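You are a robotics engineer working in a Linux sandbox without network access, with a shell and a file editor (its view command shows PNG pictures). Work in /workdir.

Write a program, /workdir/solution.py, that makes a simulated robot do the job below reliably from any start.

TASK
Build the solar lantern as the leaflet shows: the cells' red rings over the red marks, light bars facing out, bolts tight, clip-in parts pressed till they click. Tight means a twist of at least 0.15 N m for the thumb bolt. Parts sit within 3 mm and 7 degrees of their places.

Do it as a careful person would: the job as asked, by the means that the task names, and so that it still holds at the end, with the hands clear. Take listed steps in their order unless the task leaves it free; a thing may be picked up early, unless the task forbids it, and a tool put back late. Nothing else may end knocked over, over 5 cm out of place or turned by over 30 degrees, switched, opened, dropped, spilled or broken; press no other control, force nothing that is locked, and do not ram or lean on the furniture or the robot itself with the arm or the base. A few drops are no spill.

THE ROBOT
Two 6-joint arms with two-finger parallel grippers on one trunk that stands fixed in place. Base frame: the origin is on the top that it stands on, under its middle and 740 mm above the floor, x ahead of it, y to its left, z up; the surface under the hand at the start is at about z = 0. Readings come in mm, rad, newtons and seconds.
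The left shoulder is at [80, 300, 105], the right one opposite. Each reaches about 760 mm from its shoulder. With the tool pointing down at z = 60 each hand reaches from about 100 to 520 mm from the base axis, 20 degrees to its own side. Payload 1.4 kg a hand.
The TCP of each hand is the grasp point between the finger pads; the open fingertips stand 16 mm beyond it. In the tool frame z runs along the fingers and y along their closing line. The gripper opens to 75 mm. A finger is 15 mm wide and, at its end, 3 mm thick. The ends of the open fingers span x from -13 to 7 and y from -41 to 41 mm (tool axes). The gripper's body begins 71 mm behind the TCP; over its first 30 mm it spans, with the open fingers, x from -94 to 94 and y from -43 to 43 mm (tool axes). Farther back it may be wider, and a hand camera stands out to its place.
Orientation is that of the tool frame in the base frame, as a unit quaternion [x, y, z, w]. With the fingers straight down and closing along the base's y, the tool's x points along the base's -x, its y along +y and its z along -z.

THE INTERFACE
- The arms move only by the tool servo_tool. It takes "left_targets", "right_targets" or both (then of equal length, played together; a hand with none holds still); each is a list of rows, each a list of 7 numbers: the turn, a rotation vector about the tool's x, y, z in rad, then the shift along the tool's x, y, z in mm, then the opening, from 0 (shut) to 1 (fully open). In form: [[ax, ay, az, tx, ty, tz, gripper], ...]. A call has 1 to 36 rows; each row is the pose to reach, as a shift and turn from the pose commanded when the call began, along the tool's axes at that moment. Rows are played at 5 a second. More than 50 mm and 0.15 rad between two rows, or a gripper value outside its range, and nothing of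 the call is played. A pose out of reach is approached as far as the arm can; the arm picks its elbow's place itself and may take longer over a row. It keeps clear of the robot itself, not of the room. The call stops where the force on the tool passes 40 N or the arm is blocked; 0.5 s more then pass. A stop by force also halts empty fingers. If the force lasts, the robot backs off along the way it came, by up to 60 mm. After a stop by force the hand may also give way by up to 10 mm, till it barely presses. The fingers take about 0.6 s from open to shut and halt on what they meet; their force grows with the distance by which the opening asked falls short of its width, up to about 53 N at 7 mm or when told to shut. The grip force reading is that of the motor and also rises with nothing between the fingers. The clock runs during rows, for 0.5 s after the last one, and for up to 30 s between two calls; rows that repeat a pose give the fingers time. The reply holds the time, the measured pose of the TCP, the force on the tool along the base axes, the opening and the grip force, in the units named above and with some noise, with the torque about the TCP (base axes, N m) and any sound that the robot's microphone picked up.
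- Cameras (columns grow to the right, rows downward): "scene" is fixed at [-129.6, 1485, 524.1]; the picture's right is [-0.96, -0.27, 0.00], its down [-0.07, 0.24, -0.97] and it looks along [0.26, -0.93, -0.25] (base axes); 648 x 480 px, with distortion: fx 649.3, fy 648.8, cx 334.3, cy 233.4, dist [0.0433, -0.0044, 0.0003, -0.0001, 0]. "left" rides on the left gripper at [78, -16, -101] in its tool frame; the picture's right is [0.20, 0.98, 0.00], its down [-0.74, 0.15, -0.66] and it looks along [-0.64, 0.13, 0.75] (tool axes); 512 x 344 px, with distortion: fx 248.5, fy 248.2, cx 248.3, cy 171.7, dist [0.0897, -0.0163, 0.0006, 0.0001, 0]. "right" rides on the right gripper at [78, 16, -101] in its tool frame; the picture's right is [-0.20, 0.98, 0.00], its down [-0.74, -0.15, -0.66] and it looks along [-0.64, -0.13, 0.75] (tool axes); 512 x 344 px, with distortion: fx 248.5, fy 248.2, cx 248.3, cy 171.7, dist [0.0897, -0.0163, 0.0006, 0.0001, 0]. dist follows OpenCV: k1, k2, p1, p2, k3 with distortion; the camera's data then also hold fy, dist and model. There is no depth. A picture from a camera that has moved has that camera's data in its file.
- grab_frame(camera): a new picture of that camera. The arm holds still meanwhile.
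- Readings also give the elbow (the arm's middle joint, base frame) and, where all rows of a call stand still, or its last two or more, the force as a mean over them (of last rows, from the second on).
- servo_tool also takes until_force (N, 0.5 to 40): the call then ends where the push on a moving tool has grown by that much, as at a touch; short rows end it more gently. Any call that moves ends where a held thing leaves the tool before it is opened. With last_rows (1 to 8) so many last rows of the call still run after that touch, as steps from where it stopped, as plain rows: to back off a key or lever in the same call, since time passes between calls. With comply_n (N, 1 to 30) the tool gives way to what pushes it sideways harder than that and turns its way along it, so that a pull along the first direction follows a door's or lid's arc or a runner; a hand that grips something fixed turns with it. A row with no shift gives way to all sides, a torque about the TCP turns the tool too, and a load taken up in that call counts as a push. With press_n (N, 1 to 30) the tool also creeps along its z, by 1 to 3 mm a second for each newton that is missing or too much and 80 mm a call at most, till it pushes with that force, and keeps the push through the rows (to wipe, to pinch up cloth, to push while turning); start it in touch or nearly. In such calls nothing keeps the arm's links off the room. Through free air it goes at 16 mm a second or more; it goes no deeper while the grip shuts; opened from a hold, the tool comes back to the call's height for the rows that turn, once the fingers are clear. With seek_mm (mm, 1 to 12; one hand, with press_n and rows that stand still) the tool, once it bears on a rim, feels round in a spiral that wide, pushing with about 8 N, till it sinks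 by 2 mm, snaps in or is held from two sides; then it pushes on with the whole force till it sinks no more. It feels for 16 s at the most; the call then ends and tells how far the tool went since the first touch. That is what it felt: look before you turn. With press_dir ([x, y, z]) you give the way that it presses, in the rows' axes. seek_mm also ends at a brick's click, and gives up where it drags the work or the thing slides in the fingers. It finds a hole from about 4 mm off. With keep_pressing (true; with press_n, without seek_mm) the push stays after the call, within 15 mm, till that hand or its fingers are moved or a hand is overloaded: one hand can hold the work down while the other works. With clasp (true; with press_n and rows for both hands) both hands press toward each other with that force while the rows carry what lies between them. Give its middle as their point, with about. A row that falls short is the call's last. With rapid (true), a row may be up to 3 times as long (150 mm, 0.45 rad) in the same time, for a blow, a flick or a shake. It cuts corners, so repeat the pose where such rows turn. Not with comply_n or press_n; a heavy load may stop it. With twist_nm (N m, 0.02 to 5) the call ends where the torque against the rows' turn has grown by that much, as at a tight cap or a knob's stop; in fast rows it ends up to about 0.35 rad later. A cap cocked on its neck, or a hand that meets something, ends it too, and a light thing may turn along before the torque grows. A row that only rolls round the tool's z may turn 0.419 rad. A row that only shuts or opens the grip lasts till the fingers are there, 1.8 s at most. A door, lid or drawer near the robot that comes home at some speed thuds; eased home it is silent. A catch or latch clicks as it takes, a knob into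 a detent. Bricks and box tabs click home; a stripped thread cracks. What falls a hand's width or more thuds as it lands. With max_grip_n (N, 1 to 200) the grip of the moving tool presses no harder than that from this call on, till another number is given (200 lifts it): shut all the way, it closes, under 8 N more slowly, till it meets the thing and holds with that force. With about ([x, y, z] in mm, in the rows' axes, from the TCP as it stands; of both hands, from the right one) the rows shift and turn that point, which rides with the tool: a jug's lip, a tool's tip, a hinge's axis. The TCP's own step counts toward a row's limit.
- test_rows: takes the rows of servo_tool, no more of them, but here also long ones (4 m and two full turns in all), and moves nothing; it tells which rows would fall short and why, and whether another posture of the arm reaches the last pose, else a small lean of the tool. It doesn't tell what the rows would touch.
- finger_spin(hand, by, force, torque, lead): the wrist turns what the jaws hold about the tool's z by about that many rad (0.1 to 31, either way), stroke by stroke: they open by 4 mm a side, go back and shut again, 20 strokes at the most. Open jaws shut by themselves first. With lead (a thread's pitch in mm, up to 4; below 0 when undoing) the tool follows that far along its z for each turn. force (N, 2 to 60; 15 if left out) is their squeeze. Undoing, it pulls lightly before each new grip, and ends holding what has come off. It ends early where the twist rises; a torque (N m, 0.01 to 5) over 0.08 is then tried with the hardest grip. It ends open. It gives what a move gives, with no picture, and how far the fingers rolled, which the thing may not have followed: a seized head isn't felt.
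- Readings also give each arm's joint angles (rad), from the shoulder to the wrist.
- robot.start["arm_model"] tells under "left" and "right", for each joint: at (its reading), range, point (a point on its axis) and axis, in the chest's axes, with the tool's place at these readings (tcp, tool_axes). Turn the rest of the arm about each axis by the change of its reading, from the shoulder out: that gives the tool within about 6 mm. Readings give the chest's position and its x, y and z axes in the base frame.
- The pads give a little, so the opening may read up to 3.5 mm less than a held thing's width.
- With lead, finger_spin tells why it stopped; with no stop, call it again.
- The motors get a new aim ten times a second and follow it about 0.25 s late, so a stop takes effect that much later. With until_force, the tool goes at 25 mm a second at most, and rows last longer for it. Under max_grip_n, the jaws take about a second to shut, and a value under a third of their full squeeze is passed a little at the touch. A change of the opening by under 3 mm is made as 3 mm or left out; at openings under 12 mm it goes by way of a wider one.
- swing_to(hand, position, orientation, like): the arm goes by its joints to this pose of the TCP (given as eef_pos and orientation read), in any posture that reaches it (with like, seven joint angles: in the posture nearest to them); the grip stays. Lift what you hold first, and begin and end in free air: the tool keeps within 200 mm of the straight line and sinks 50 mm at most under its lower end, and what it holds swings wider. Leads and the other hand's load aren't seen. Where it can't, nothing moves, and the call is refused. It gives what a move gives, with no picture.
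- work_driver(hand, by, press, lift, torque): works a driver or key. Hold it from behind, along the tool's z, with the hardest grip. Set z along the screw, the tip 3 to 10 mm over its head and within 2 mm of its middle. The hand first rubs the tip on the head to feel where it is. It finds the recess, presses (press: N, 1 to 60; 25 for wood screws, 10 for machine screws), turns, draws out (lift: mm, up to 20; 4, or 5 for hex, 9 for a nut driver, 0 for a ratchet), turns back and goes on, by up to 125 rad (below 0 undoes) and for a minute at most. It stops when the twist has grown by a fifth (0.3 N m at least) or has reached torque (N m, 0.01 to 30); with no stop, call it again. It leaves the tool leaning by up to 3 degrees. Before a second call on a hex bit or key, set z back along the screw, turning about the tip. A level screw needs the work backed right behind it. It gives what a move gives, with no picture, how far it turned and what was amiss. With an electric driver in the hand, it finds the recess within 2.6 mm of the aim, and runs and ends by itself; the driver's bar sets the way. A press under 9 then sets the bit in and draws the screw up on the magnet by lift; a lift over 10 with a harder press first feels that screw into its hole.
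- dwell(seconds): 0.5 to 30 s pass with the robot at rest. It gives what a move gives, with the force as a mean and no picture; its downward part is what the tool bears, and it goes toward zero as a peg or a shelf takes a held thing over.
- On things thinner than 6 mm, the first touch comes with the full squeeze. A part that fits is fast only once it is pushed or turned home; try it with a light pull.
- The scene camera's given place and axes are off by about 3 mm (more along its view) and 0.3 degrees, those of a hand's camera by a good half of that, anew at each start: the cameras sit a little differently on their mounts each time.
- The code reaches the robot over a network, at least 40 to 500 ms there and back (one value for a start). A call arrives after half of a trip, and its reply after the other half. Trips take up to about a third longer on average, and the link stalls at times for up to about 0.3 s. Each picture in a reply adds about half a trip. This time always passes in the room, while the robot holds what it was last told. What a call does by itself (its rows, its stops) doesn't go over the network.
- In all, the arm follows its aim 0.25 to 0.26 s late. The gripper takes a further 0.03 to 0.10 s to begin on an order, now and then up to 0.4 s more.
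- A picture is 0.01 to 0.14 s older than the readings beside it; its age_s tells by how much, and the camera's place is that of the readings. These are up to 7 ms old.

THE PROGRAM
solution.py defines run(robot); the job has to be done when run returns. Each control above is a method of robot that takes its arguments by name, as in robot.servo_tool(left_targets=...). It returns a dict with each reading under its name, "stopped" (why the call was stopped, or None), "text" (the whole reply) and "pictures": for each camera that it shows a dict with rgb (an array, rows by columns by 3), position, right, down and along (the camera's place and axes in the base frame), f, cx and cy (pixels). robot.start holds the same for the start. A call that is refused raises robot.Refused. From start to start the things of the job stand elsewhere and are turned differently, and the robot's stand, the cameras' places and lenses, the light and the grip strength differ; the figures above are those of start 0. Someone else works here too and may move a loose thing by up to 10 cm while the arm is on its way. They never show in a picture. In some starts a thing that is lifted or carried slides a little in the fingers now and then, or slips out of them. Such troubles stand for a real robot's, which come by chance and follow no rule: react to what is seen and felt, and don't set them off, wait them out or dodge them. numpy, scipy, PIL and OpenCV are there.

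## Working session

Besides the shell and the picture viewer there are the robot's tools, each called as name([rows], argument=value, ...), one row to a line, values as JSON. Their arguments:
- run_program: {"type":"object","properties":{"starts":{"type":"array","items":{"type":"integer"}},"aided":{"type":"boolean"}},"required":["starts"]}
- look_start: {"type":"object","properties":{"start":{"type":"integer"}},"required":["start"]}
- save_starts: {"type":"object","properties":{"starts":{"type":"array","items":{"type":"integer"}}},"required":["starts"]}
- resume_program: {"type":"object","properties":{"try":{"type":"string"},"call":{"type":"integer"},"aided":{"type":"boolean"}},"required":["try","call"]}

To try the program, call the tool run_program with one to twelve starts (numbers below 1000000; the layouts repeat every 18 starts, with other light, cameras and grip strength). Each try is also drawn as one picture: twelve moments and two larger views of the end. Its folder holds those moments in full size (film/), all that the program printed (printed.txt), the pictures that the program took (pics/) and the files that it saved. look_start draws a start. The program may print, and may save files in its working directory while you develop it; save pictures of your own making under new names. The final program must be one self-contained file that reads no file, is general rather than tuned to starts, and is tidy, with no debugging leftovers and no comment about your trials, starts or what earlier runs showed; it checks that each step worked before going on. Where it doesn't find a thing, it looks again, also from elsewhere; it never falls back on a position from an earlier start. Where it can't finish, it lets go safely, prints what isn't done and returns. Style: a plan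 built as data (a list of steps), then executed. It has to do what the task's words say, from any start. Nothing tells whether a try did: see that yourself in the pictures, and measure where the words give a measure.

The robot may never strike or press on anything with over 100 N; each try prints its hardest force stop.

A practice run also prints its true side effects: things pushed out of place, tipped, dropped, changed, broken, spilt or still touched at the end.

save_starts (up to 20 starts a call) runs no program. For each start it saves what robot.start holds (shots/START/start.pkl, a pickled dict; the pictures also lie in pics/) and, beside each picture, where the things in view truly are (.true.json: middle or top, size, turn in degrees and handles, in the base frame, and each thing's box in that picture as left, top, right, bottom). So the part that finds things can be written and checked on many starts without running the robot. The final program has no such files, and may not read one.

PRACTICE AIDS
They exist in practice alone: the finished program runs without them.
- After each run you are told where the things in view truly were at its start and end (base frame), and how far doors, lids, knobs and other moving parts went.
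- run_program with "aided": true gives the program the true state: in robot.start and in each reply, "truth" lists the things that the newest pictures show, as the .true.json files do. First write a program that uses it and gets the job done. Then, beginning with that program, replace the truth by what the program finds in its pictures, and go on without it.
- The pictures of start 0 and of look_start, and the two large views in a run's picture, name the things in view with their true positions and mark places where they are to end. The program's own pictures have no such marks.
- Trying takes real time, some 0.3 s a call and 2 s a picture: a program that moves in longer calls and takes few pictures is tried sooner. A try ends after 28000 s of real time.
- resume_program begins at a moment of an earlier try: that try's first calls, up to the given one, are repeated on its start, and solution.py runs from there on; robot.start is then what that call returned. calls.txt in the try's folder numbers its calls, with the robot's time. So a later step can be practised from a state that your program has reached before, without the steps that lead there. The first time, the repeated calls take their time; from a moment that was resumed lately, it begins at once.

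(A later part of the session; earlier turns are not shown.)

View /tmp/a.png

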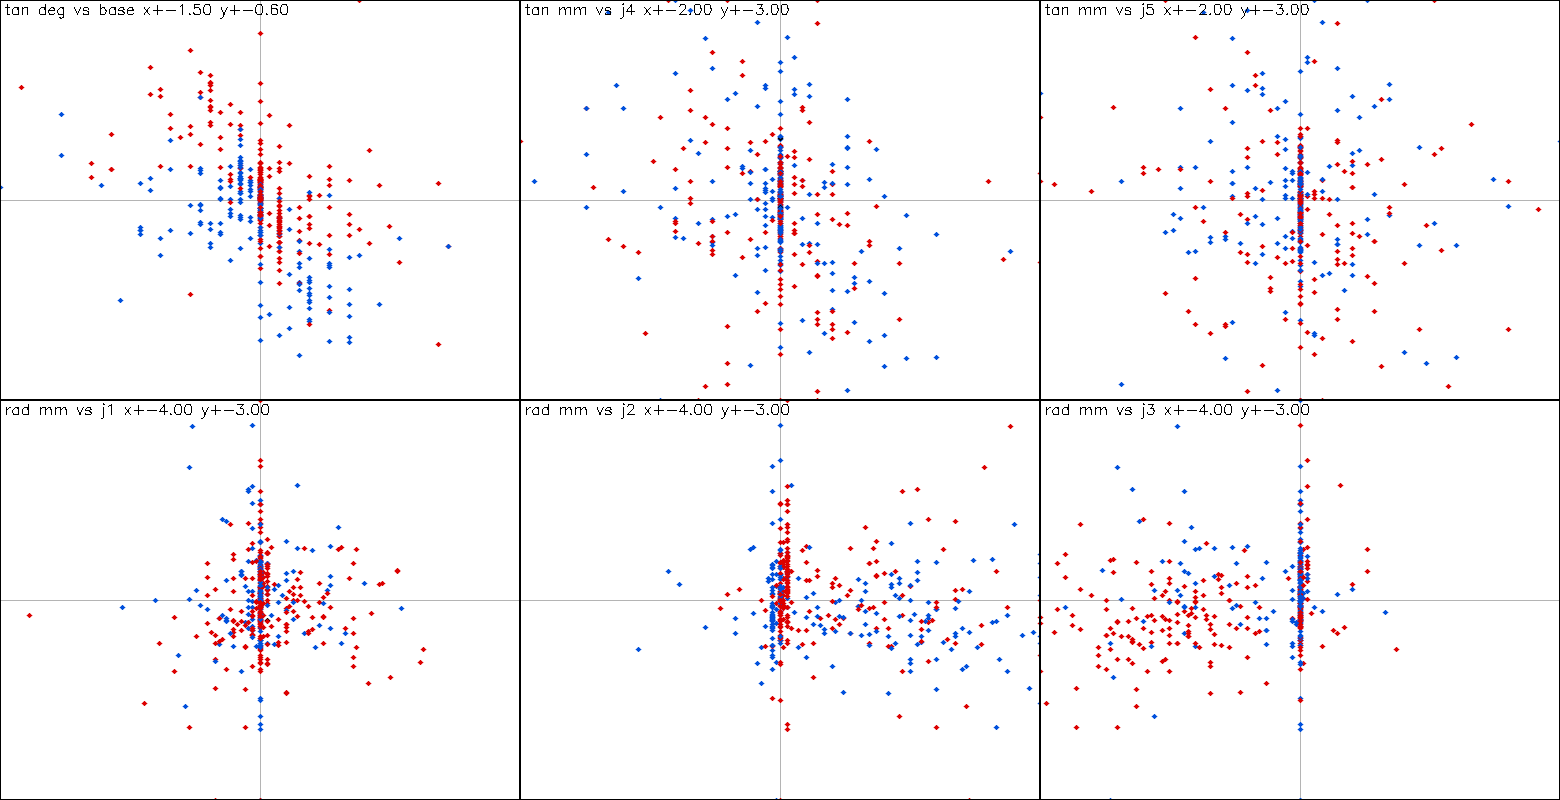

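```bash
cd /workdir; sed -n 1,111p src/40_kinematics.py | grep -v "^$" | sed -n 1,75p; grep -n "def twist_of" -A8 src/10_geom.py; grep -n "def step_of" -A5 src/10_geom.py; sed -n '/^def state/,/^def /p' dev/all.py; cat src/84_screwing.py
```

```text
# ---------------------------------------------------------------- the arms' build
JOINT_LOW = np.array([-2.583, -1.536, 0.035, -1.536, 0.035, -2.059])
JOINT_HIGH = np.array([3.019, 2.059, 3.054, 1.536, 3.107, 2.059])
JOINT_KEEP = np.array([0.1, 0.1, 0.42, 0.03, 0.25, 0.04])
UPPER_ARM, FOREARM, WRIST = 264.0, np.array([245.0, 0.0, 60.0]), 74.0
STRAIGHT_ELBOW = np.arctan2(FOREARM[2], FOREARM[0])
TIP = 16.5
FINGER = np.array([  # z, far x, near x, inner y, outer y
    (TIP, -5, 6, 0, 2.6), (0, -19, 7, 0, 6.5), (-35, -52, 9.5, 0.4, 15.5), (-55, -92, 11, 0.9, 23), (-71, -92, 12, 1, 23)])
FINGER_EDGE = np.array([(7.95, 0, 12.66), (7.95, 1.64, 12.66), (8.16, 6.28, -14), (8.14, 20.9, -49.1)])  # the camera's side
def spin(axis, angles):
    """Turns about the axis 0, 1 or 2, as an array of poses."""
    out = np.zeros(np.shape(angles) + (4, 4))
    a, b = (axis + 1) % 3, (axis + 2) % 3
    out[..., axis, axis] = out[..., 3, 3] = 1
    out[..., a, a] = out[..., b, b] = np.cos(angles)
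    out[..., b, a] = np.sin(angles)
    out[..., a, b] = -out[..., b, a]
    return out
def link_poses(sign, joints):
    """The six links and the tool in the frame of the arm's stand. The sign is -1 for the left arm."""
    q = np.moveaxis(joints, -1, 0)
    steps = (shift(0, 0, 105) @ spin(2, sign * q[0]), shift(20) @ spin(1, q[1]),
             shift(0, 0, UPPER_ARM) @ spin(1, q[2] - np.pi / 2), shift(*FOREARM) @ spin(1, q[3]),
             shift(WRIST) @ spin(2, sign * (np.pi / 2 - q[4])), spin(0, sign * q[5]), shift(166.3, 0, -44) @ rot_y(90))
    return list(itertools.accumulate(steps, np.matmul))
def joint_screws(sign, joints):
    """The twist of the tool, in its own axes, for a turn of each joint."""
    *links, tool = link_poses(sign, joints)
    axes = (sign * EZ, EY, EY, EY, -sign * EZ, sign * EX)
    return np.array([adjoint(inv(tool) @ link)[:, 3:] @ axis for link, axis in zip(links, axes)]).T
def solve_joints(sign, tools):
    """The joints for tool poses in the frame of the arm's stand; NaN where there are none."""
    wrist = tools[..., :3, :] @ (-44, 0, -166.3, 1) - (0, 0, 105)
    swivel = np.arctan2(wrist[..., 1], wrist[..., 0])
    rest = spin(2, -swivel) @ tools
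    side = np.arcsin(np.clip(rest[..., 1, 2], -1, 1))
    pitch = (np.arctan2(-rest[..., 2, 2], rest[..., 0, 2]) + 2) % (2 * np.pi) - 2
    rest = spin(2, -side) @ spin(1, -pitch) @ rest
    out = norm(wrist[..., :2]) - 20 - WRIST * np.cos(pitch)
    up = wrist[..., 2] + WRIST * np.sin(pitch)
    fore = norm(FOREARM)
    cosine = (out ** 2 + up ** 2 - UPPER_ARM ** 2 - fore ** 2) / (2 * UPPER_ARM * fore)
    bend = np.arccos(np.where(np.abs(cosine) < 0.995, cosine, np.nan))
    shoulder = np.arctan2(out, up) - np.arctan2(fore * np.sin(bend), UPPER_ARM + fore * cosine)
    elbow = bend + STRAIGHT_ELBOW
    return np.stack([sign * swivel, shoulder, elbow, pitch - shoulder - elbow + np.pi / 2, np.pi / 2 - sign * side,
                     sign * np.arctan2(rest[..., 2, 1], rest[..., 1, 1])], -1)
def joint_room(joints):
    """How far the joints are from the ends of their useful range, in rad."""
    room = (np.minimum(joints - JOINT_LOW, JOINT_HIGH - joints) - JOINT_KEEP).min(-1)
    stretch = 0.22 * (joints[..., 2] - STRAIGHT_ELBOW) ** 2 - 0.01
    return np.nan_to_num(np.minimum(room, stretch), nan=-9.0)
def finger_shape():
    """The finger on the tool's +y side when shut, a little larger than it is, and the rail it runs on."""
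    grown = FINGER + (0, -0.7, 0.7, -0.4, 0.7)
    grown[0, 0] += 0.7
    return [[(x, y, cut[0]) for cut in pair for x in cut[1:3] for y in cut[3:]] for pair in zip(grown, grown[1:])]
def finger_balls():
    """Balls (x, y, z, radius) that fill the finger on the tool's +y side when shut."""
    balls, z = [], TIP - 1.3
    while z > -71:
        far, near, inner, outer = (np.interp(-z, -FINGER[:, 0], FINGER[:, k]) for k in range(1, 5))
        radius = (outer - inner) / 2
        pitch = max(3.0, 1.2 * radius)
        xs = np.linspace(far + radius, near - 0.8 * radius, int((near - far) / pitch) + 1)
        balls += [(x, inner + radius, z, radius) for x in xs]
        z -= pitch
    for z in (-12, -24, -35, -45, -55, -66):
        far, near, inner, outer = (np.interp(-z, -FINGER[:, 0], FINGER[:, k]) for k in range(1, 5))
        balls += [(far, inner + 1, z, 1), (far, outer, z, 1), (near, outer, z, 1)]
    return np.array(balls)
def hand_balls(sign, opening):
    """Balls that fill the fingers, the gripper's body and the camera, in the tool's frame; for one opening or many."""
    body = [(x, y, -86, 20) for x in (-74, -53, -31, -10) for y in (-28, 0, 28)]
75:def twist_of(m):
76-    return np.r_[m[:3, 3], turn_of(m[:3, :3])]
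77-
78-
79-def adjoint(m):
80-    """Maps a twist in the frame m to the frame that m is given in."""
81-    out = np.zeros((6, 6))
82-    out[:3, :3] = out[3:, 3:] = m[:3, :3]
83-    out[:3, 3:] = np.cross(m[:3, 3], m[:3, :3].T).T
71:def step_of(twist):
72-    return pose(turn(twist[3:]), twist[:3])
73-
74-
75-def twist_of(m):
76-    return np.r_[m[:3, 3], turn_of(m[:3, :3])]
def state(run,n):
    "loads a pickled Builder offline"
    if 'Upk' not in globals(): exec(open('/workdir/dev/dbg.py').read(),globals()); np.set_printoptions(precision=2)
    return load_state(rundir(run)+f'/st/{n:04d}.pkl')
def why(end,arm,G):
# ---------------------------------------------------------------- turning a thumb bolt

HEAD, HEAD_WIDTH, THREAD, PITCH, STROKE_STEP = 134.0, 22.0, 5.5, 0.8, 8
ON_HEAD = (TIP - 3) * EZ
Stroke = namedtuple('Stroke', 'cost arm tools')


def plan_stroke(room, arm, low, high):
    """The best clockwise sweep of a hand round an upright bolt's head that goes down from one point to another."""
    best, headings = Stroke(np.inf, arm, None), np.arange(720, 0, -STROKE_STEP)
    for lean in (0, 5, -5, 10, -10, 15, -15, 22, -22, 30, -30):
        tools = spin(2, headings * DEG) @ rot_y(lean) @ DOWN @ shift(*-ON_HEAD)
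        costs = reach_costs(arm, shift(*low) @ tools, backed(shift(*high) @ tools, 6))
        rows = np.flatnonzero(costs < 0.7)
        if len(rows):
            rows = rows[room.arm_gaps(arm, arm.joints_for(shift(*low) @ raised(tools[rows], 2)), HEAD_WIDTH + 9) > 1.5]
        for run in np.split(rows, np.flatnonzero(np.diff(rows) > 1) + 1):
            cost = abs(lean) / 10 + 60 / min(len(run) - 1, 20) if len(run) > 4 else np.inf
            if cost < best.cost:
                spare = max(len(run) - 21, 0) // 2
                best = Stroke(cost, arm, tools[run[spare:spare + 21]])
    return best


class Screwing:
    """A thumb bolt that stands in its thread is run down with a light grip and then tightened."""

    def __init__(self, builder, step):
        self.builder, self.step = builder, step
        self.bolt, seat = builder.placed[step.host]
        high = self.head()[:3, 3]
        low = high - (high[2] - (seat[2, 3] + HEAD - THREAD)) * EZ
        _, self.arm, self.tools = min((plan_stroke(builder.room(self.bolt), arm, low, high) for arm in builder.arms),
                                      key=lambda stroke: stroke.cost)
        if self.tools is None:
            raise Trouble('no hand can turn the bolt')

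    def head(self):
        return shift(*apply(self.bolt.pose(), HEAD * EZ))

    def look(self):
        view = self.builder.snap(self.arm)
        self.builder.see_lantern(view, self.step)
        self.bolt.loosen(spread_of(0.2, 0.2, 0.7, 0.05, 0.05, 0))
        self.builder.eyes.observe(view, self.bolt, 0.38)

    def swing_back(self, number):
        """Opens the fingers and takes them round to a numbered place in the stroke."""
        arm, path = self.arm, self.arm.joints_for(self.head() @ self.tools)
        if not joint_room(path).min() > -0.003:
            raise Setback('the lantern has crept out of reach')
        if arm.opening < HEAD_WIDTH:
            arm.grip(HEAD_WIDTH + 9)
        if arm.adrift:
            arm.anchor()
        now = np.argmin(norm(path - arm.joints))
        arm.follow(list(path[np.linspace(now, number, abs(now - number) + 1).astype(int)]))
        self.look()
        arm.home_on(self.head() @ self.tools[number], 0.8, 1)

    def sweep(self):
        """One stroke. Tells whether the bolt went round freely."""
        arm = self.arm
        self.swing_back(0)
        arm.grip(0, 14)
        if abs(arm.width - HEAD_WIDTH) > 4:
            raise Setback('the fingers missed the bolt')
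        path = [joints + arm.give(joints, -3 * EZ, ON_HEAD) for joints in arm.joints_for(self.head() @ self.tools[1:])
                if np.isfinite(joints).all()]
        return arm.follow(path, free=False, twist_nm=0.15)

    def tighten(self):
        """Winds the wrist up against the bolt, time after time. Tells whether the bolt bore the twist."""
        arm, foot, borne = self.arm, self.builder.foot, 0
        pivot = adjoint(inv(foot.pose()) @ self.head())
        foot.loosen(pivot @ spread_of(1, 1, 0, 0, 0, 5) @ pivot.T)  # the lantern may have turned with the bolt
        self.swing_back(len(self.tools) // 3)
        arm.grip(0, 45)
        for count in range(8):
            down = -EZ @ arm.hand.pose()[:3, :3]
            screws = joint_screws(arm.sign, arm.joints)
            rates = np.linalg.solve(screws, np.r_[np.cross(ON_HEAD, down), down])
            aim = (arm.joints + screws[3:].T @ down * 1000 * self.step.twist / STIFFNESS
                   + arm.give(arm.joints, -min(2 * count, 10) * EZ, ON_HEAD) + np.where(rates > 0, *arm.lag) * (abs(rates) > 0.05))
            arm.play([arm.aim + (aim - arm.aim) * share for share in (0.25, 0.5, 0.75, 1, 1, 1)])
            borne += rates @ (STIFFNESS * (arm.aim - arm.joints)) / 1000 > self.step.twist
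            if borne == 2:
                break
        arm.play([arm.aim + (arm.joints - arm.aim) * share for share in (0.5, 0.85)])
        return borne == 2

    def run(self):
        builder, arm = self.builder, self.arm
        builder.park(arm.other)
        middle = self.tools[len(self.tools) // 2]
        if not any(builder.travel(arm, joints, HEAD_WIDTH + 12) for back in (16, 12, 8)
                   for joints in [arm.joints_for(backed(self.head() @ middle, back))] if joint_room(joints) > -0.02):
            raise Setback('no way to the bolt')
        self.look()
        arm.slide_to(self.head() @ middle, 5)
        strokes = int(THREAD / PITCH * 360 / (STROKE_STEP * (len(self.tools) - 1)))
        try:
            for count in range(2 * strokes):
                if (not self.sweep() or (count > strokes and count % 3 == 0)) and self.tighten():
                    break
            else:
                raise Setback('the bolt does not get tight')
        finally:
            builder.let_go(arm, HEAD_WIDTH + 12, 16)
        builder.placed[self.step.name] = builder.placed[self.step.host]
```

```bash
cd /workdir && wc -l src/* && cat src/50_arm.py
```

```text
   107 src/10_geom.py
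   235 src/20_solids.py
   296 src/30_vision.py
   114 src/35_parts.py
   111 src/40_kinematics.py
   132 src/45_belief.py
   207 src/50_arm.py
   329 src/55_eyes.py
    77 src/57_clutter.py
   236 src/60_room.py
   307 src/65_grasps.py
    57 src/67_meetings.py
   234 src/70_bench.py
   199 src/75_hands.py
    58 src/78_sites.py
    25 src/80_plan.py
   217 src/83_fitting.py
   110 src/84_screwing.py
   316 src/85_build.py
     9 src/90_run.py
  3376 total
# ---------------------------------------------------------------- driving an arm

FULL_OPENING = 75.0
DOWN = rot_y(180)
REAL_JOINTS = [0, 1, 3, 4, 5, 6]
STIFFNESS = np.array([80, 80, 80, 10, 10, 10]) * 1000.0  # N mm per rad
FRICTION_LAG = np.array([0.25, 0.55, 0.42, 0.35, 0.4, 0.3]) * DEG
WANDER = spread_of(0.7, 0.7, 0.7, 0.17, 0.17, 0.17)


class Setback(Exception):
    """Something went wrong that another try may put right."""


def camera_pose(data):
    left, _, right = np.linalg.svd(np.column_stack([data['right'], data['down'], data['along']]))
    return pose(left @ right, data['position'])


class Arm:
    """One arm. Its joints are springs with friction, so the aim is led past the place that is wanted."""

    def __init__(self, robot, belief, sounds, side):
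        self.robot, self.sounds, self.side, self.sign = robot, sounds, side, -1 if side == 'left' else 1
        model = robot.start['arm_model'][side]
        self.base = shift(*model['point'][0][:2])
        self.joints = self.aim = np.array(model['at'])[REAL_JOINTS]
        self.lens = Lens(robot.start['pictures'][side])
        self.stand = Frame(belief, None, self.base, spread_of(10, 10, 4, 0.4, 0.4, 0.01))
        self.linkage = Linkage(belief, self.stand, self.sign)
        self.hand = Frame(belief, self.linkage, np.eye(4), WANDER)
        mount = inv(self.read_pose(self.joints)) @ camera_pose(robot.start['pictures'][side])
        self.camera = Frame(belief, self.hand, mount, spread_of(1.5, 1.5, 2.6, 0.15, 0.15, 0.15))
        self.linkage.set(self.joints)
        self.lag = np.array([FRICTION_LAG, -FRICTION_LAG])
        self.opening = self.width = self.held_width = FULL_OPENING
        self.adrift = True
        self.held = self.other = self.move = self.hold = None
        self.force = np.zeros(3)
        self.chances = 0

    def read_pose(self, joints):
        """The tool's pose as the robot itself reckons it."""
        return self.base @ link_poses(self.sign, joints)[-1]

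    def links_at(self, joints):
        return [self.stand.local @ link for link in link_poses(self.sign, joints + self.linkage.bend(joints))]

    def pose_at(self, joints):
        return self.links_at(joints)[-1] @ self.hand.local

    def link_balls(self, joints):
        links = self.links_at(joints)
        return np.concatenate([carried(links[link], [ball]) for link, *ball in LINK_BALLS], -2)

    def balls(self, joints, opening):
        return np.concatenate([self.link_balls(joints), carried(self.pose_at(joints), hand_balls(self.sign, opening))], -2)

    def joints_for(self, tools):
        true = solve_joints(self.sign, inv(self.stand.local) @ tools @ inv(self.hand.local))
        return true - self.linkage.bend(true - self.linkage.errors[:6])

    def settle(self, joints=None):
        """Tells the belief where the arm is; the farther it went, the less is known of its local error."""
        joints = self.joints if joints is None else joints
        if joints is self.linkage.settled is self.linkage.joints:
            return
        share = np.exp(-0.5 * (norm(joints - self.linkage.settled) / 0.5) ** 2)
        self.hand.local = step_of(share * twist_of(self.hand.local))
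        self.hand.fade(share)
        self.hand.loosen((1 - share ** 2) * WANDER)
        self.linkage.settled = joints
        self.linkage.set(joints)

    def take_reading(self, reply):
        joints = np.array(reply[self.side + '_joint angles'])[REAL_JOINTS]
        told = pose(Rotation.from_quat(reply[self.side + '_orientation']).as_matrix(), reply[self.side + '_eef_pos'])
        weight = 1 / np.array([0.06, 0.06, 0.06, 0.0006, 0.0006, 0.0006])
        screws = joint_screws(self.sign, joints) * weight[:, None]
        miss = twist_of(inv(self.read_pose(joints)) @ told) * weight
        self.joints = joints + np.linalg.solve(screws.T @ screws + np.eye(6) / 0.0003 ** 2, screws.T @ miss)
        self.linkage.set(self.joints)
        self.width = reply[self.side + '_gripper_width']
        self.force = np.array(reply.get(self.side + '_mean force') or reply[self.side + '_contact_force'])

    def order(self, control, **arguments):
        """Makes a call that moves this arm."""
        reply = getattr(self.robot, control)(**arguments)
        for arm in (self, self.other):
            if arm.side + '_joint angles' in reply:
                arm.take_reading(reply)
        self.sounds.extend(re.findall('snap|pop', ' '.join(re.findall('heard:.*', reply['text']))))
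        if reply['stopped']:
            for arm in (self, self.other):
                arm.aim, arm.adrift = arm.joints, True
        elif 'out of reach' in reply['text'] and control == 'servo_tool':
            self.aim, self.adrift = self.joints, True
            self.anchor()
        if self.held and (self.width < max(self.held_width - 4, 0.4 * self.held_width) or 'left the tool' in reply['text']):
            self.give_up()
        return reply

    def give_up(self):
        """What has slipped out and come to rest may still stand between the fingers."""
        part, self.held = self.held, None
        part.lose()
        self.grip(0)
        if self.width > 0.8:
            self.grip(self.width + 16)
            self.slide_to(self.hand.pose() @ shift(z=-self.move.back), 10)
        raise Setback(f'the {part.kind} slipped out of the fingers')

    def play(self, aims, opening=None, **options):
        """Commands the joints through these aims, five a second. Tells whether all were played."""
        self.opening = self.opening if opening is None else float(np.clip(opening, 0, FULL_OPENING))
        rows, last = [], self.aim
        for aim in aims:
            step = twist_of(inv(self.read_pose(last)) @ self.read_pose(aim))
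            count = 1 + int(max(norm(step[:3]) / 46, norm(step[3:]) / 0.14))
            rows += list(np.linspace(last, aim, count + 1)[1:])
            last = aim
        for first in range(0, len(rows), 36):
            part = np.array(rows[first:first + 36])
            steps = [twist_of(step) for step in inv(self.read_pose(self.aim)) @ self.read_pose(part)]
            targets = [[*step[3:].tolist(), *step[:3].tolist(), self.opening / FULL_OPENING] for step in steps]
            self.aim = aim = part[-1]
            self.order('servo_tool', **{self.side + '_targets': targets}, **options)
            if self.aim is not aim:
                return False
        return True

    def anchor(self):
        """Makes the commanded pose known again."""
        tool = self.read_pose(self.joints)
        joints = self.joints
        try:
            self.order('swing_to', hand=self.side, position=tool[:3, 3].tolist(), like=np.insert(joints, 2, 0).tolist(),
                       orientation=Rotation.from_matrix(tool[:3, :3]).as_quat().tolist())
        except self.robot.Refused:
            return
        self.aim, self.adrift = joints, False

    def led(self, path):
        """The aims that make the joints follow a path in spite of their friction."""
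        aims, place, aim = [], self.joints, self.aim
        for joints in path:
            moving = np.abs(joints - place) > 0.02 * DEG
            aim = np.where(moving, joints + np.where(joints > place, *self.lag), aim)
            place = np.where(moving, joints, place)
            aims.append(aim)
        return aims

    def follow(self, path, opening=None, free=True, **options):
        """Goes through these joint readings. In free air it learns how far the joints lag."""
        travel = path[-1] - ([self.joints] + list(path))[max(0, len(path) - 4)]
        aims = self.led(path)
        done = self.play(aims + aims[-1:], opening, **options)
        if done and free and np.abs(self.aim - self.joints).max() > 1.6 * DEG:
            self.adrift = True
        elif done and free:
            rows = np.array([travel > 0.5 * DEG, travel < -0.5 * DEG])
            self.lag = self.lag + 0.5 * rows * np.clip(self.aim - self.joints - self.lag, -0.5 * DEG, 0.5 * DEG)
        return done

    def joint_line(self, corners, pace=34.0):
        """Rows along straight lines in joint space, about pace mm apart and shorter at the end."""
        path = []
        for start, end in zip(corners, corners[1:]):
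            tools = self.read_pose(np.linspace(start, end, 9))
            steps = np.array([twist_of(inv(a) @ b) for a, b in zip(tools, tools[1:])])
            length = 8 * max(norm(steps[:, :3]).max(), 300 * norm(steps[:, 3:]).max())
            path += list(np.linspace(start, end, 2 + int(length / pace))[1:])
        return eased(corners[0], path)

    def straight_line(self, start, end, pace):
        """Rows along a straight line between two tool poses."""
        step = twist_of(inv(start) @ end)
        count = 1 + int(max(norm(step[:3]), 300 * norm(step[3:])) / pace)
        return list(self.joints_for(np.array([blend(start, end, (k + 1) / count) for k in range(count)])))

    def slide_to(self, tool, pace=15.0, **more):
        path = [joints for joints in self.straight_line(self.hand.pose(), tool, pace) if joint_room(joints) > -0.025]
        return bool(path) and self.follow(eased(self.joints, path), **more)

    def home_on(self, tool, within=0.7, tries=3):
        """Creeps up to a pose in free air."""
        for _ in range(tries):
            miss = self.joints_for(tool) - self.joints
            if not norm(self.hand.pose()[:3, 3] - tool[:3, 3]) > within or not np.isfinite(miss).all():
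                break
            against = miss * (self.aim - self.joints) < 0
            across = np.where(miss > 0, *self.lag) * 0.8 - (self.aim - self.joints)
            step = miss + across * against * (np.abs(miss) > 0.06 * DEG)
            self.play([self.aim + 0.6 * step, self.aim + step])

    def give(self, joints, force, point):
        """How far the joints' springs must be wound up to push with a force at a point in the tool's frame."""
        push = force @ self.pose_at(joints)[:3, :3]
        return joint_screws(self.sign, joints).T @ np.r_[push, np.cross(point, push)] / STIFFNESS

    def grip(self, opening, force=200):
        self.play([self.aim] * 4, opening, max_grip_n=force)


def eased(start, path):
    before = ([start] + path)[-2]
    return path[:-1] + [before + share * (path[-1] - before) for share in (0.7, 1.0)]
```

```bash
cd /workdir && cat src/45_belief.py && cat /tmp/b1.py && cat /tmp/b2.py
```

```text
# ---------------------------------------------------------------- what the robot believes

def spread_of(*values):
    """A twist's covariance from its standard deviations: x, y, z in mm, then three turns in degrees."""
    return np.diag((np.array(values) * (1, 1, 1, DEG, DEG, DEG)) ** 2)


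class Belief:
    """One Kalman filter over the errors of the arms, of the cameras' mounts and of the things' places."""

    def __init__(self):
        self.frames = []
        self.covariance = np.zeros((0, 0))

    def enrol(self, frame, covariance):
        start = len(self.covariance)
        self.frames.append(frame)
        self.covariance = block_diag(self.covariance, covariance)
        return slice(start, len(self.covariance))

    def save(self):
        return self.covariance.copy(), [dict(vars(frame)) for frame in self.frames]

    def restore(self, saved):
        self.covariance = saved[0].copy()
        for frame, state in zip(self.frames, saved[1]):
            vars(frame).update(state)

    def relation(self, frame, reference):
        """The pose of a frame as seen from another, and how its error depends on the state."""
        seen = inv(reference.pose()) @ frame.pose()
        return seen, frame.jacobian() - adjoint(inv(seen)) @ reference.jacobian()

    def doubt(self, frame, reference):
        jacobian = self.relation(frame, reference)[1]
        return jacobian @ self.covariance @ jacobian.T

    def learn(self, frame, reference, seen, information):
        """Takes in a measurement of where a frame is, as seen from another."""
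        expected, jacobian = self.relation(frame, reference)
        shared = self.covariance @ jacobian.T
        gain = shared @ np.linalg.solve(np.eye(6) + information @ jacobian @ shared, information)
        change = gain @ twist_of(inv(expected) @ seen)
        self.covariance -= gain @ shared.T
        self.covariance = (self.covariance + self.covariance.T) / 2
        for each in self.frames:
            each.nudge(change[each.slots])


class Frame:
    """A pose on top of its parent's; its error is a twist in its own axes."""

    def __init__(self, belief, parent, local, covariance):
        self.belief, self.parent, self.local = belief, parent, local
        self.slots = belief.enrol(self, covariance)

    def pose(self):
        return self.parent.pose() @ self.local if self.parent else self.local

    def own_jacobian(self):
        return np.eye(6)

    def jacobian(self):
        out = np.zeros((6, len(self.belief.covariance)))
        if self.parent:
            out += adjoint(inv(self.local)) @ self.parent.jacobian()
        out[:, self.slots] += self.own_jacobian()
        return out

    def nudge(self, change):
        self.local = self.local @ step_of(change)

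    def loosen(self, covariance):
        self.belief.covariance[self.slots, self.slots] += covariance

    def fade(self, share):
        """Keeps only this share of the link between the frame's error and all else."""
        self.belief.covariance[self.slots] *= share
        self.belief.covariance[:, self.slots] *= share

    def put(self, parent, local, covariance):
        self.parent, self.local = parent, local
        self.fade(0)
        self.loosen(covariance)

    def turn_about(self, step):
        """The frame was believed to lie one way round, and lies another."""
        back, covariance = adjoint(inv(step)), self.belief.covariance
        self.local = self.local @ step
        covariance[self.slots] = back @ covariance[self.slots]
        covariance[:, self.slots] = covariance[:, self.slots] @ back.T

    def hang_on(self, parent):
        """From now on the frame moves with another parent; it stays where it is."""
        local, rows = self.belief.relation(self, parent)
        self.parent, self.local = parent, local
        covariance = self.belief.covariance
        covariance[self.slots] = rows @ covariance
        covariance[:, self.slots] = covariance @ rows.T


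class Linkage(Frame):
    """The tool on an arm's stand. Each joint is off its reading by an offset and a sag under the hand's weight."""

    def __init__(self, belief, stand, sign):
        spread = np.array([1.5, 1.5, 1.5, 3.5, 2, 2, 0.01, 0.5, 0.5, 1.5, 1.5, 1.5]) * DEG
        super().__init__(belief, stand, np.eye(4), np.diag(spread ** 2))
        self.sign, self.errors = sign, np.zeros(12)
        self.joints = self.settled = np.zeros(6)

    def levers(self, joints):
        """The weight's lever about each joint, per 400 mm."""
        *links, tool = link_poses(self.sign, joints)
        middle = tool[..., :3, :] @ (-40, 0, -120, 1)
        axes = ((2, self.sign), (1, 1), (1, 1), (1, 1), (2, -self.sign), (0, self.sign))
        return np.stack([way * np.cross(middle - link[..., :3, 3], link[..., :3, axis])[..., 2]
                         for link, (axis, way) in zip(links, axes)], -1) / 400

    def bend(self, joints):
        return self.errors[:6] + self.errors[6:] * self.levers(joints)

    def set(self, joints):
        self.joints = joints
        self.local = link_poses(self.sign, joints + self.bend(joints))[-1]

    def own_jacobian(self):
        screws = joint_screws(self.sign, self.joints + self.bend(self.joints))
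        return np.c_[screws, screws * self.levers(self.joints)]

    def nudge(self, change):
        self.errors = self.errors + change
        self.set(self.joints)
exec(open('/workdir/dev/ds.py').read())
out=[]
for d in sorted(glob.glob('/workdir/runs/03[05]_start*'))[int(sys.argv[1])::2]:
    log=pickle.load(open(d+'/log.pkl','rb')); L=open(d+'/dbg.txt').read().split('\n')
    J={'left':{},'right':{}}
    for c,name,kw,r in log:
        for s in J:
            if s+'_joint angles' in r: J[s][c]=np.array(r[s+'_joint angles'])[REAL_JOINTS]
    prev={}
    for f in sorted(glob.glob(d+'/ov/*.pkl')):
        dd=pickle.load(open(f,'rb')); n=dd['pic']; side=dd['arm']
        ks=[i for i,t in enumerate(dd['things']) if t[2] and t[0] in('foot','deck','roof') and (t[0]=='foot' or norm(t[1][:2,3]-[x for x in dd['things'] if x[0]=='foot'][0][1][:2,3])<3 and abs(t[1][2,3]-{'deck':15,'roof':117.5}[t[0]])<2)]
        if not ks or dd['things'][ks[-1]][1][2,3]>2 and dd['things'][ks[-1]][0]=='foot': continue
        k=ks[-1]; kind=dd['things'][k][0]
        q=J[side][max(c for c in J[side] if c<=n)]
        s=Shot(f); P=dd['things'][k][1]
        fit,lk,m=refit(s,level_doubt(P,1.5,0.3,0.1,0.5),k=k)
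        if fit is None or fit.edges<0.6: continue
        out.append(dict(run=d[-11:],n=n,side=side,kind=kind,q=q,seen=inv(s.cam)@fit.place,info=fit.information,cam=s.cam,hand=dd['hand'],hist=[(c,J[side][c]) for c in sorted(J[side]) if n-14<c<=n]))
pickle.dump(out,open(f'/tmp/b{sys.argv[1]}.pkl','wb'))
exec(open('/workdir/dev/all.py').read())
D=pickle.load(open('/tmp/b0.pkl','rb'))+pickle.load(open('/tmp/b1.pkl','rb'))
from collections import defaultdict
G=defaultdict(list)
for x in D: G[x['run'],x['side']].append(x)
rows=[]
for (run,side),X in G.items():
    sign=-1 if side=='left' else 1
    for a,b in zip(X,X[1:]):
        if b['n']-a['n']>5 or a['kind']!=b['kind'] or norm(a['q']-b['q'])>0.12: continue
        mount=inv(a['hand'])@a['cam']
        Ta=link_poses(sign,a['q'])[-1]@mount; Tb=link_poses(sign,b['q'])[-1]@mount
        # error of the tool's motion, as a twist in tool b axes: true = read @ step
        true=Ta@a['seen']@inv(b['seen'])
        e=twist_of(inv(Tb@inv(mount))@true@inv(mount))
        Pa,Pb=Ta@a['seen'],Tb@b['seen']; dv=apply(Pa,SHAPES[a['kind']].high*EZ)-apply(Pb,SHAPES[a['kind']].high*EZ)
        rad=unit(np.r_[Pa[:2,3],0]); tan=np.cross(EZ,rad); r=norm(Pa[:2,3])
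        def last(h,j):
            qs=[q[j] for c,q in h]; d=[v for v in np.diff(qs) if abs(v)>0.001]
            return d[-1] if d else 0
        rows.append((sign,r,dv@rad,dv@tan,dv[2],*(b['q']-a['q'])/DEG,*[last(a['hist'],j)/DEG for j in range(6)],{'foot':0,'deck':1,'roof':2}[a['kind']]))
R=np.array(rows); print(len(R)); np.save('/tmp/R.npy',R)
still=np.abs(R[:,5:11]).max(1)<0.03
print('still',still.sum(),R[still,2:5].std(0),'moved',R[~still,2:5].std(0),R[~still,2:5].mean(0))
import matplotlib; matplotlib.use('Agg'); import matplotlib.pyplot as plt
fig,ax=plt.subplots(2,3,figsize=(18,10)); M=R[~still]
ax[0,0].scatter(M[:,5]*M[:,0],M[:,3]/M[:,1]/DEG,c=np.sign(M[:,11]*M[:,0]),cmap='coolwarm',s=12); ax[0,0].set_title('tangential deg vs base move, colour: previous direction'); ax[0,0].set_xlim(-2,2); ax[0,0].set_ylim(-.6,.6)
for a,j in zip(ax.flat[1:],(4,5)): a.scatter(M[:,5+j]*M[:,0],M[:,3],c=np.sign(M[:,11+j]*M[:,0]),cmap='coolwarm',s=12); a.set_title(f'tangential mm vs joint {j}'); a.set_ylim(-3,3)
for a,j in zip(ax.flat[3:],(1,2,3)): a.scatter(M[:,5+j],M[:,2],c=np.sign(M[:,11+j]),cmap='coolwarm',s=12); a.set_title(f'radial mm vs joint {j}'); a.set_ylim(-3,3)
plt.savefig('/tmp/a.png',dpi=80)
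```

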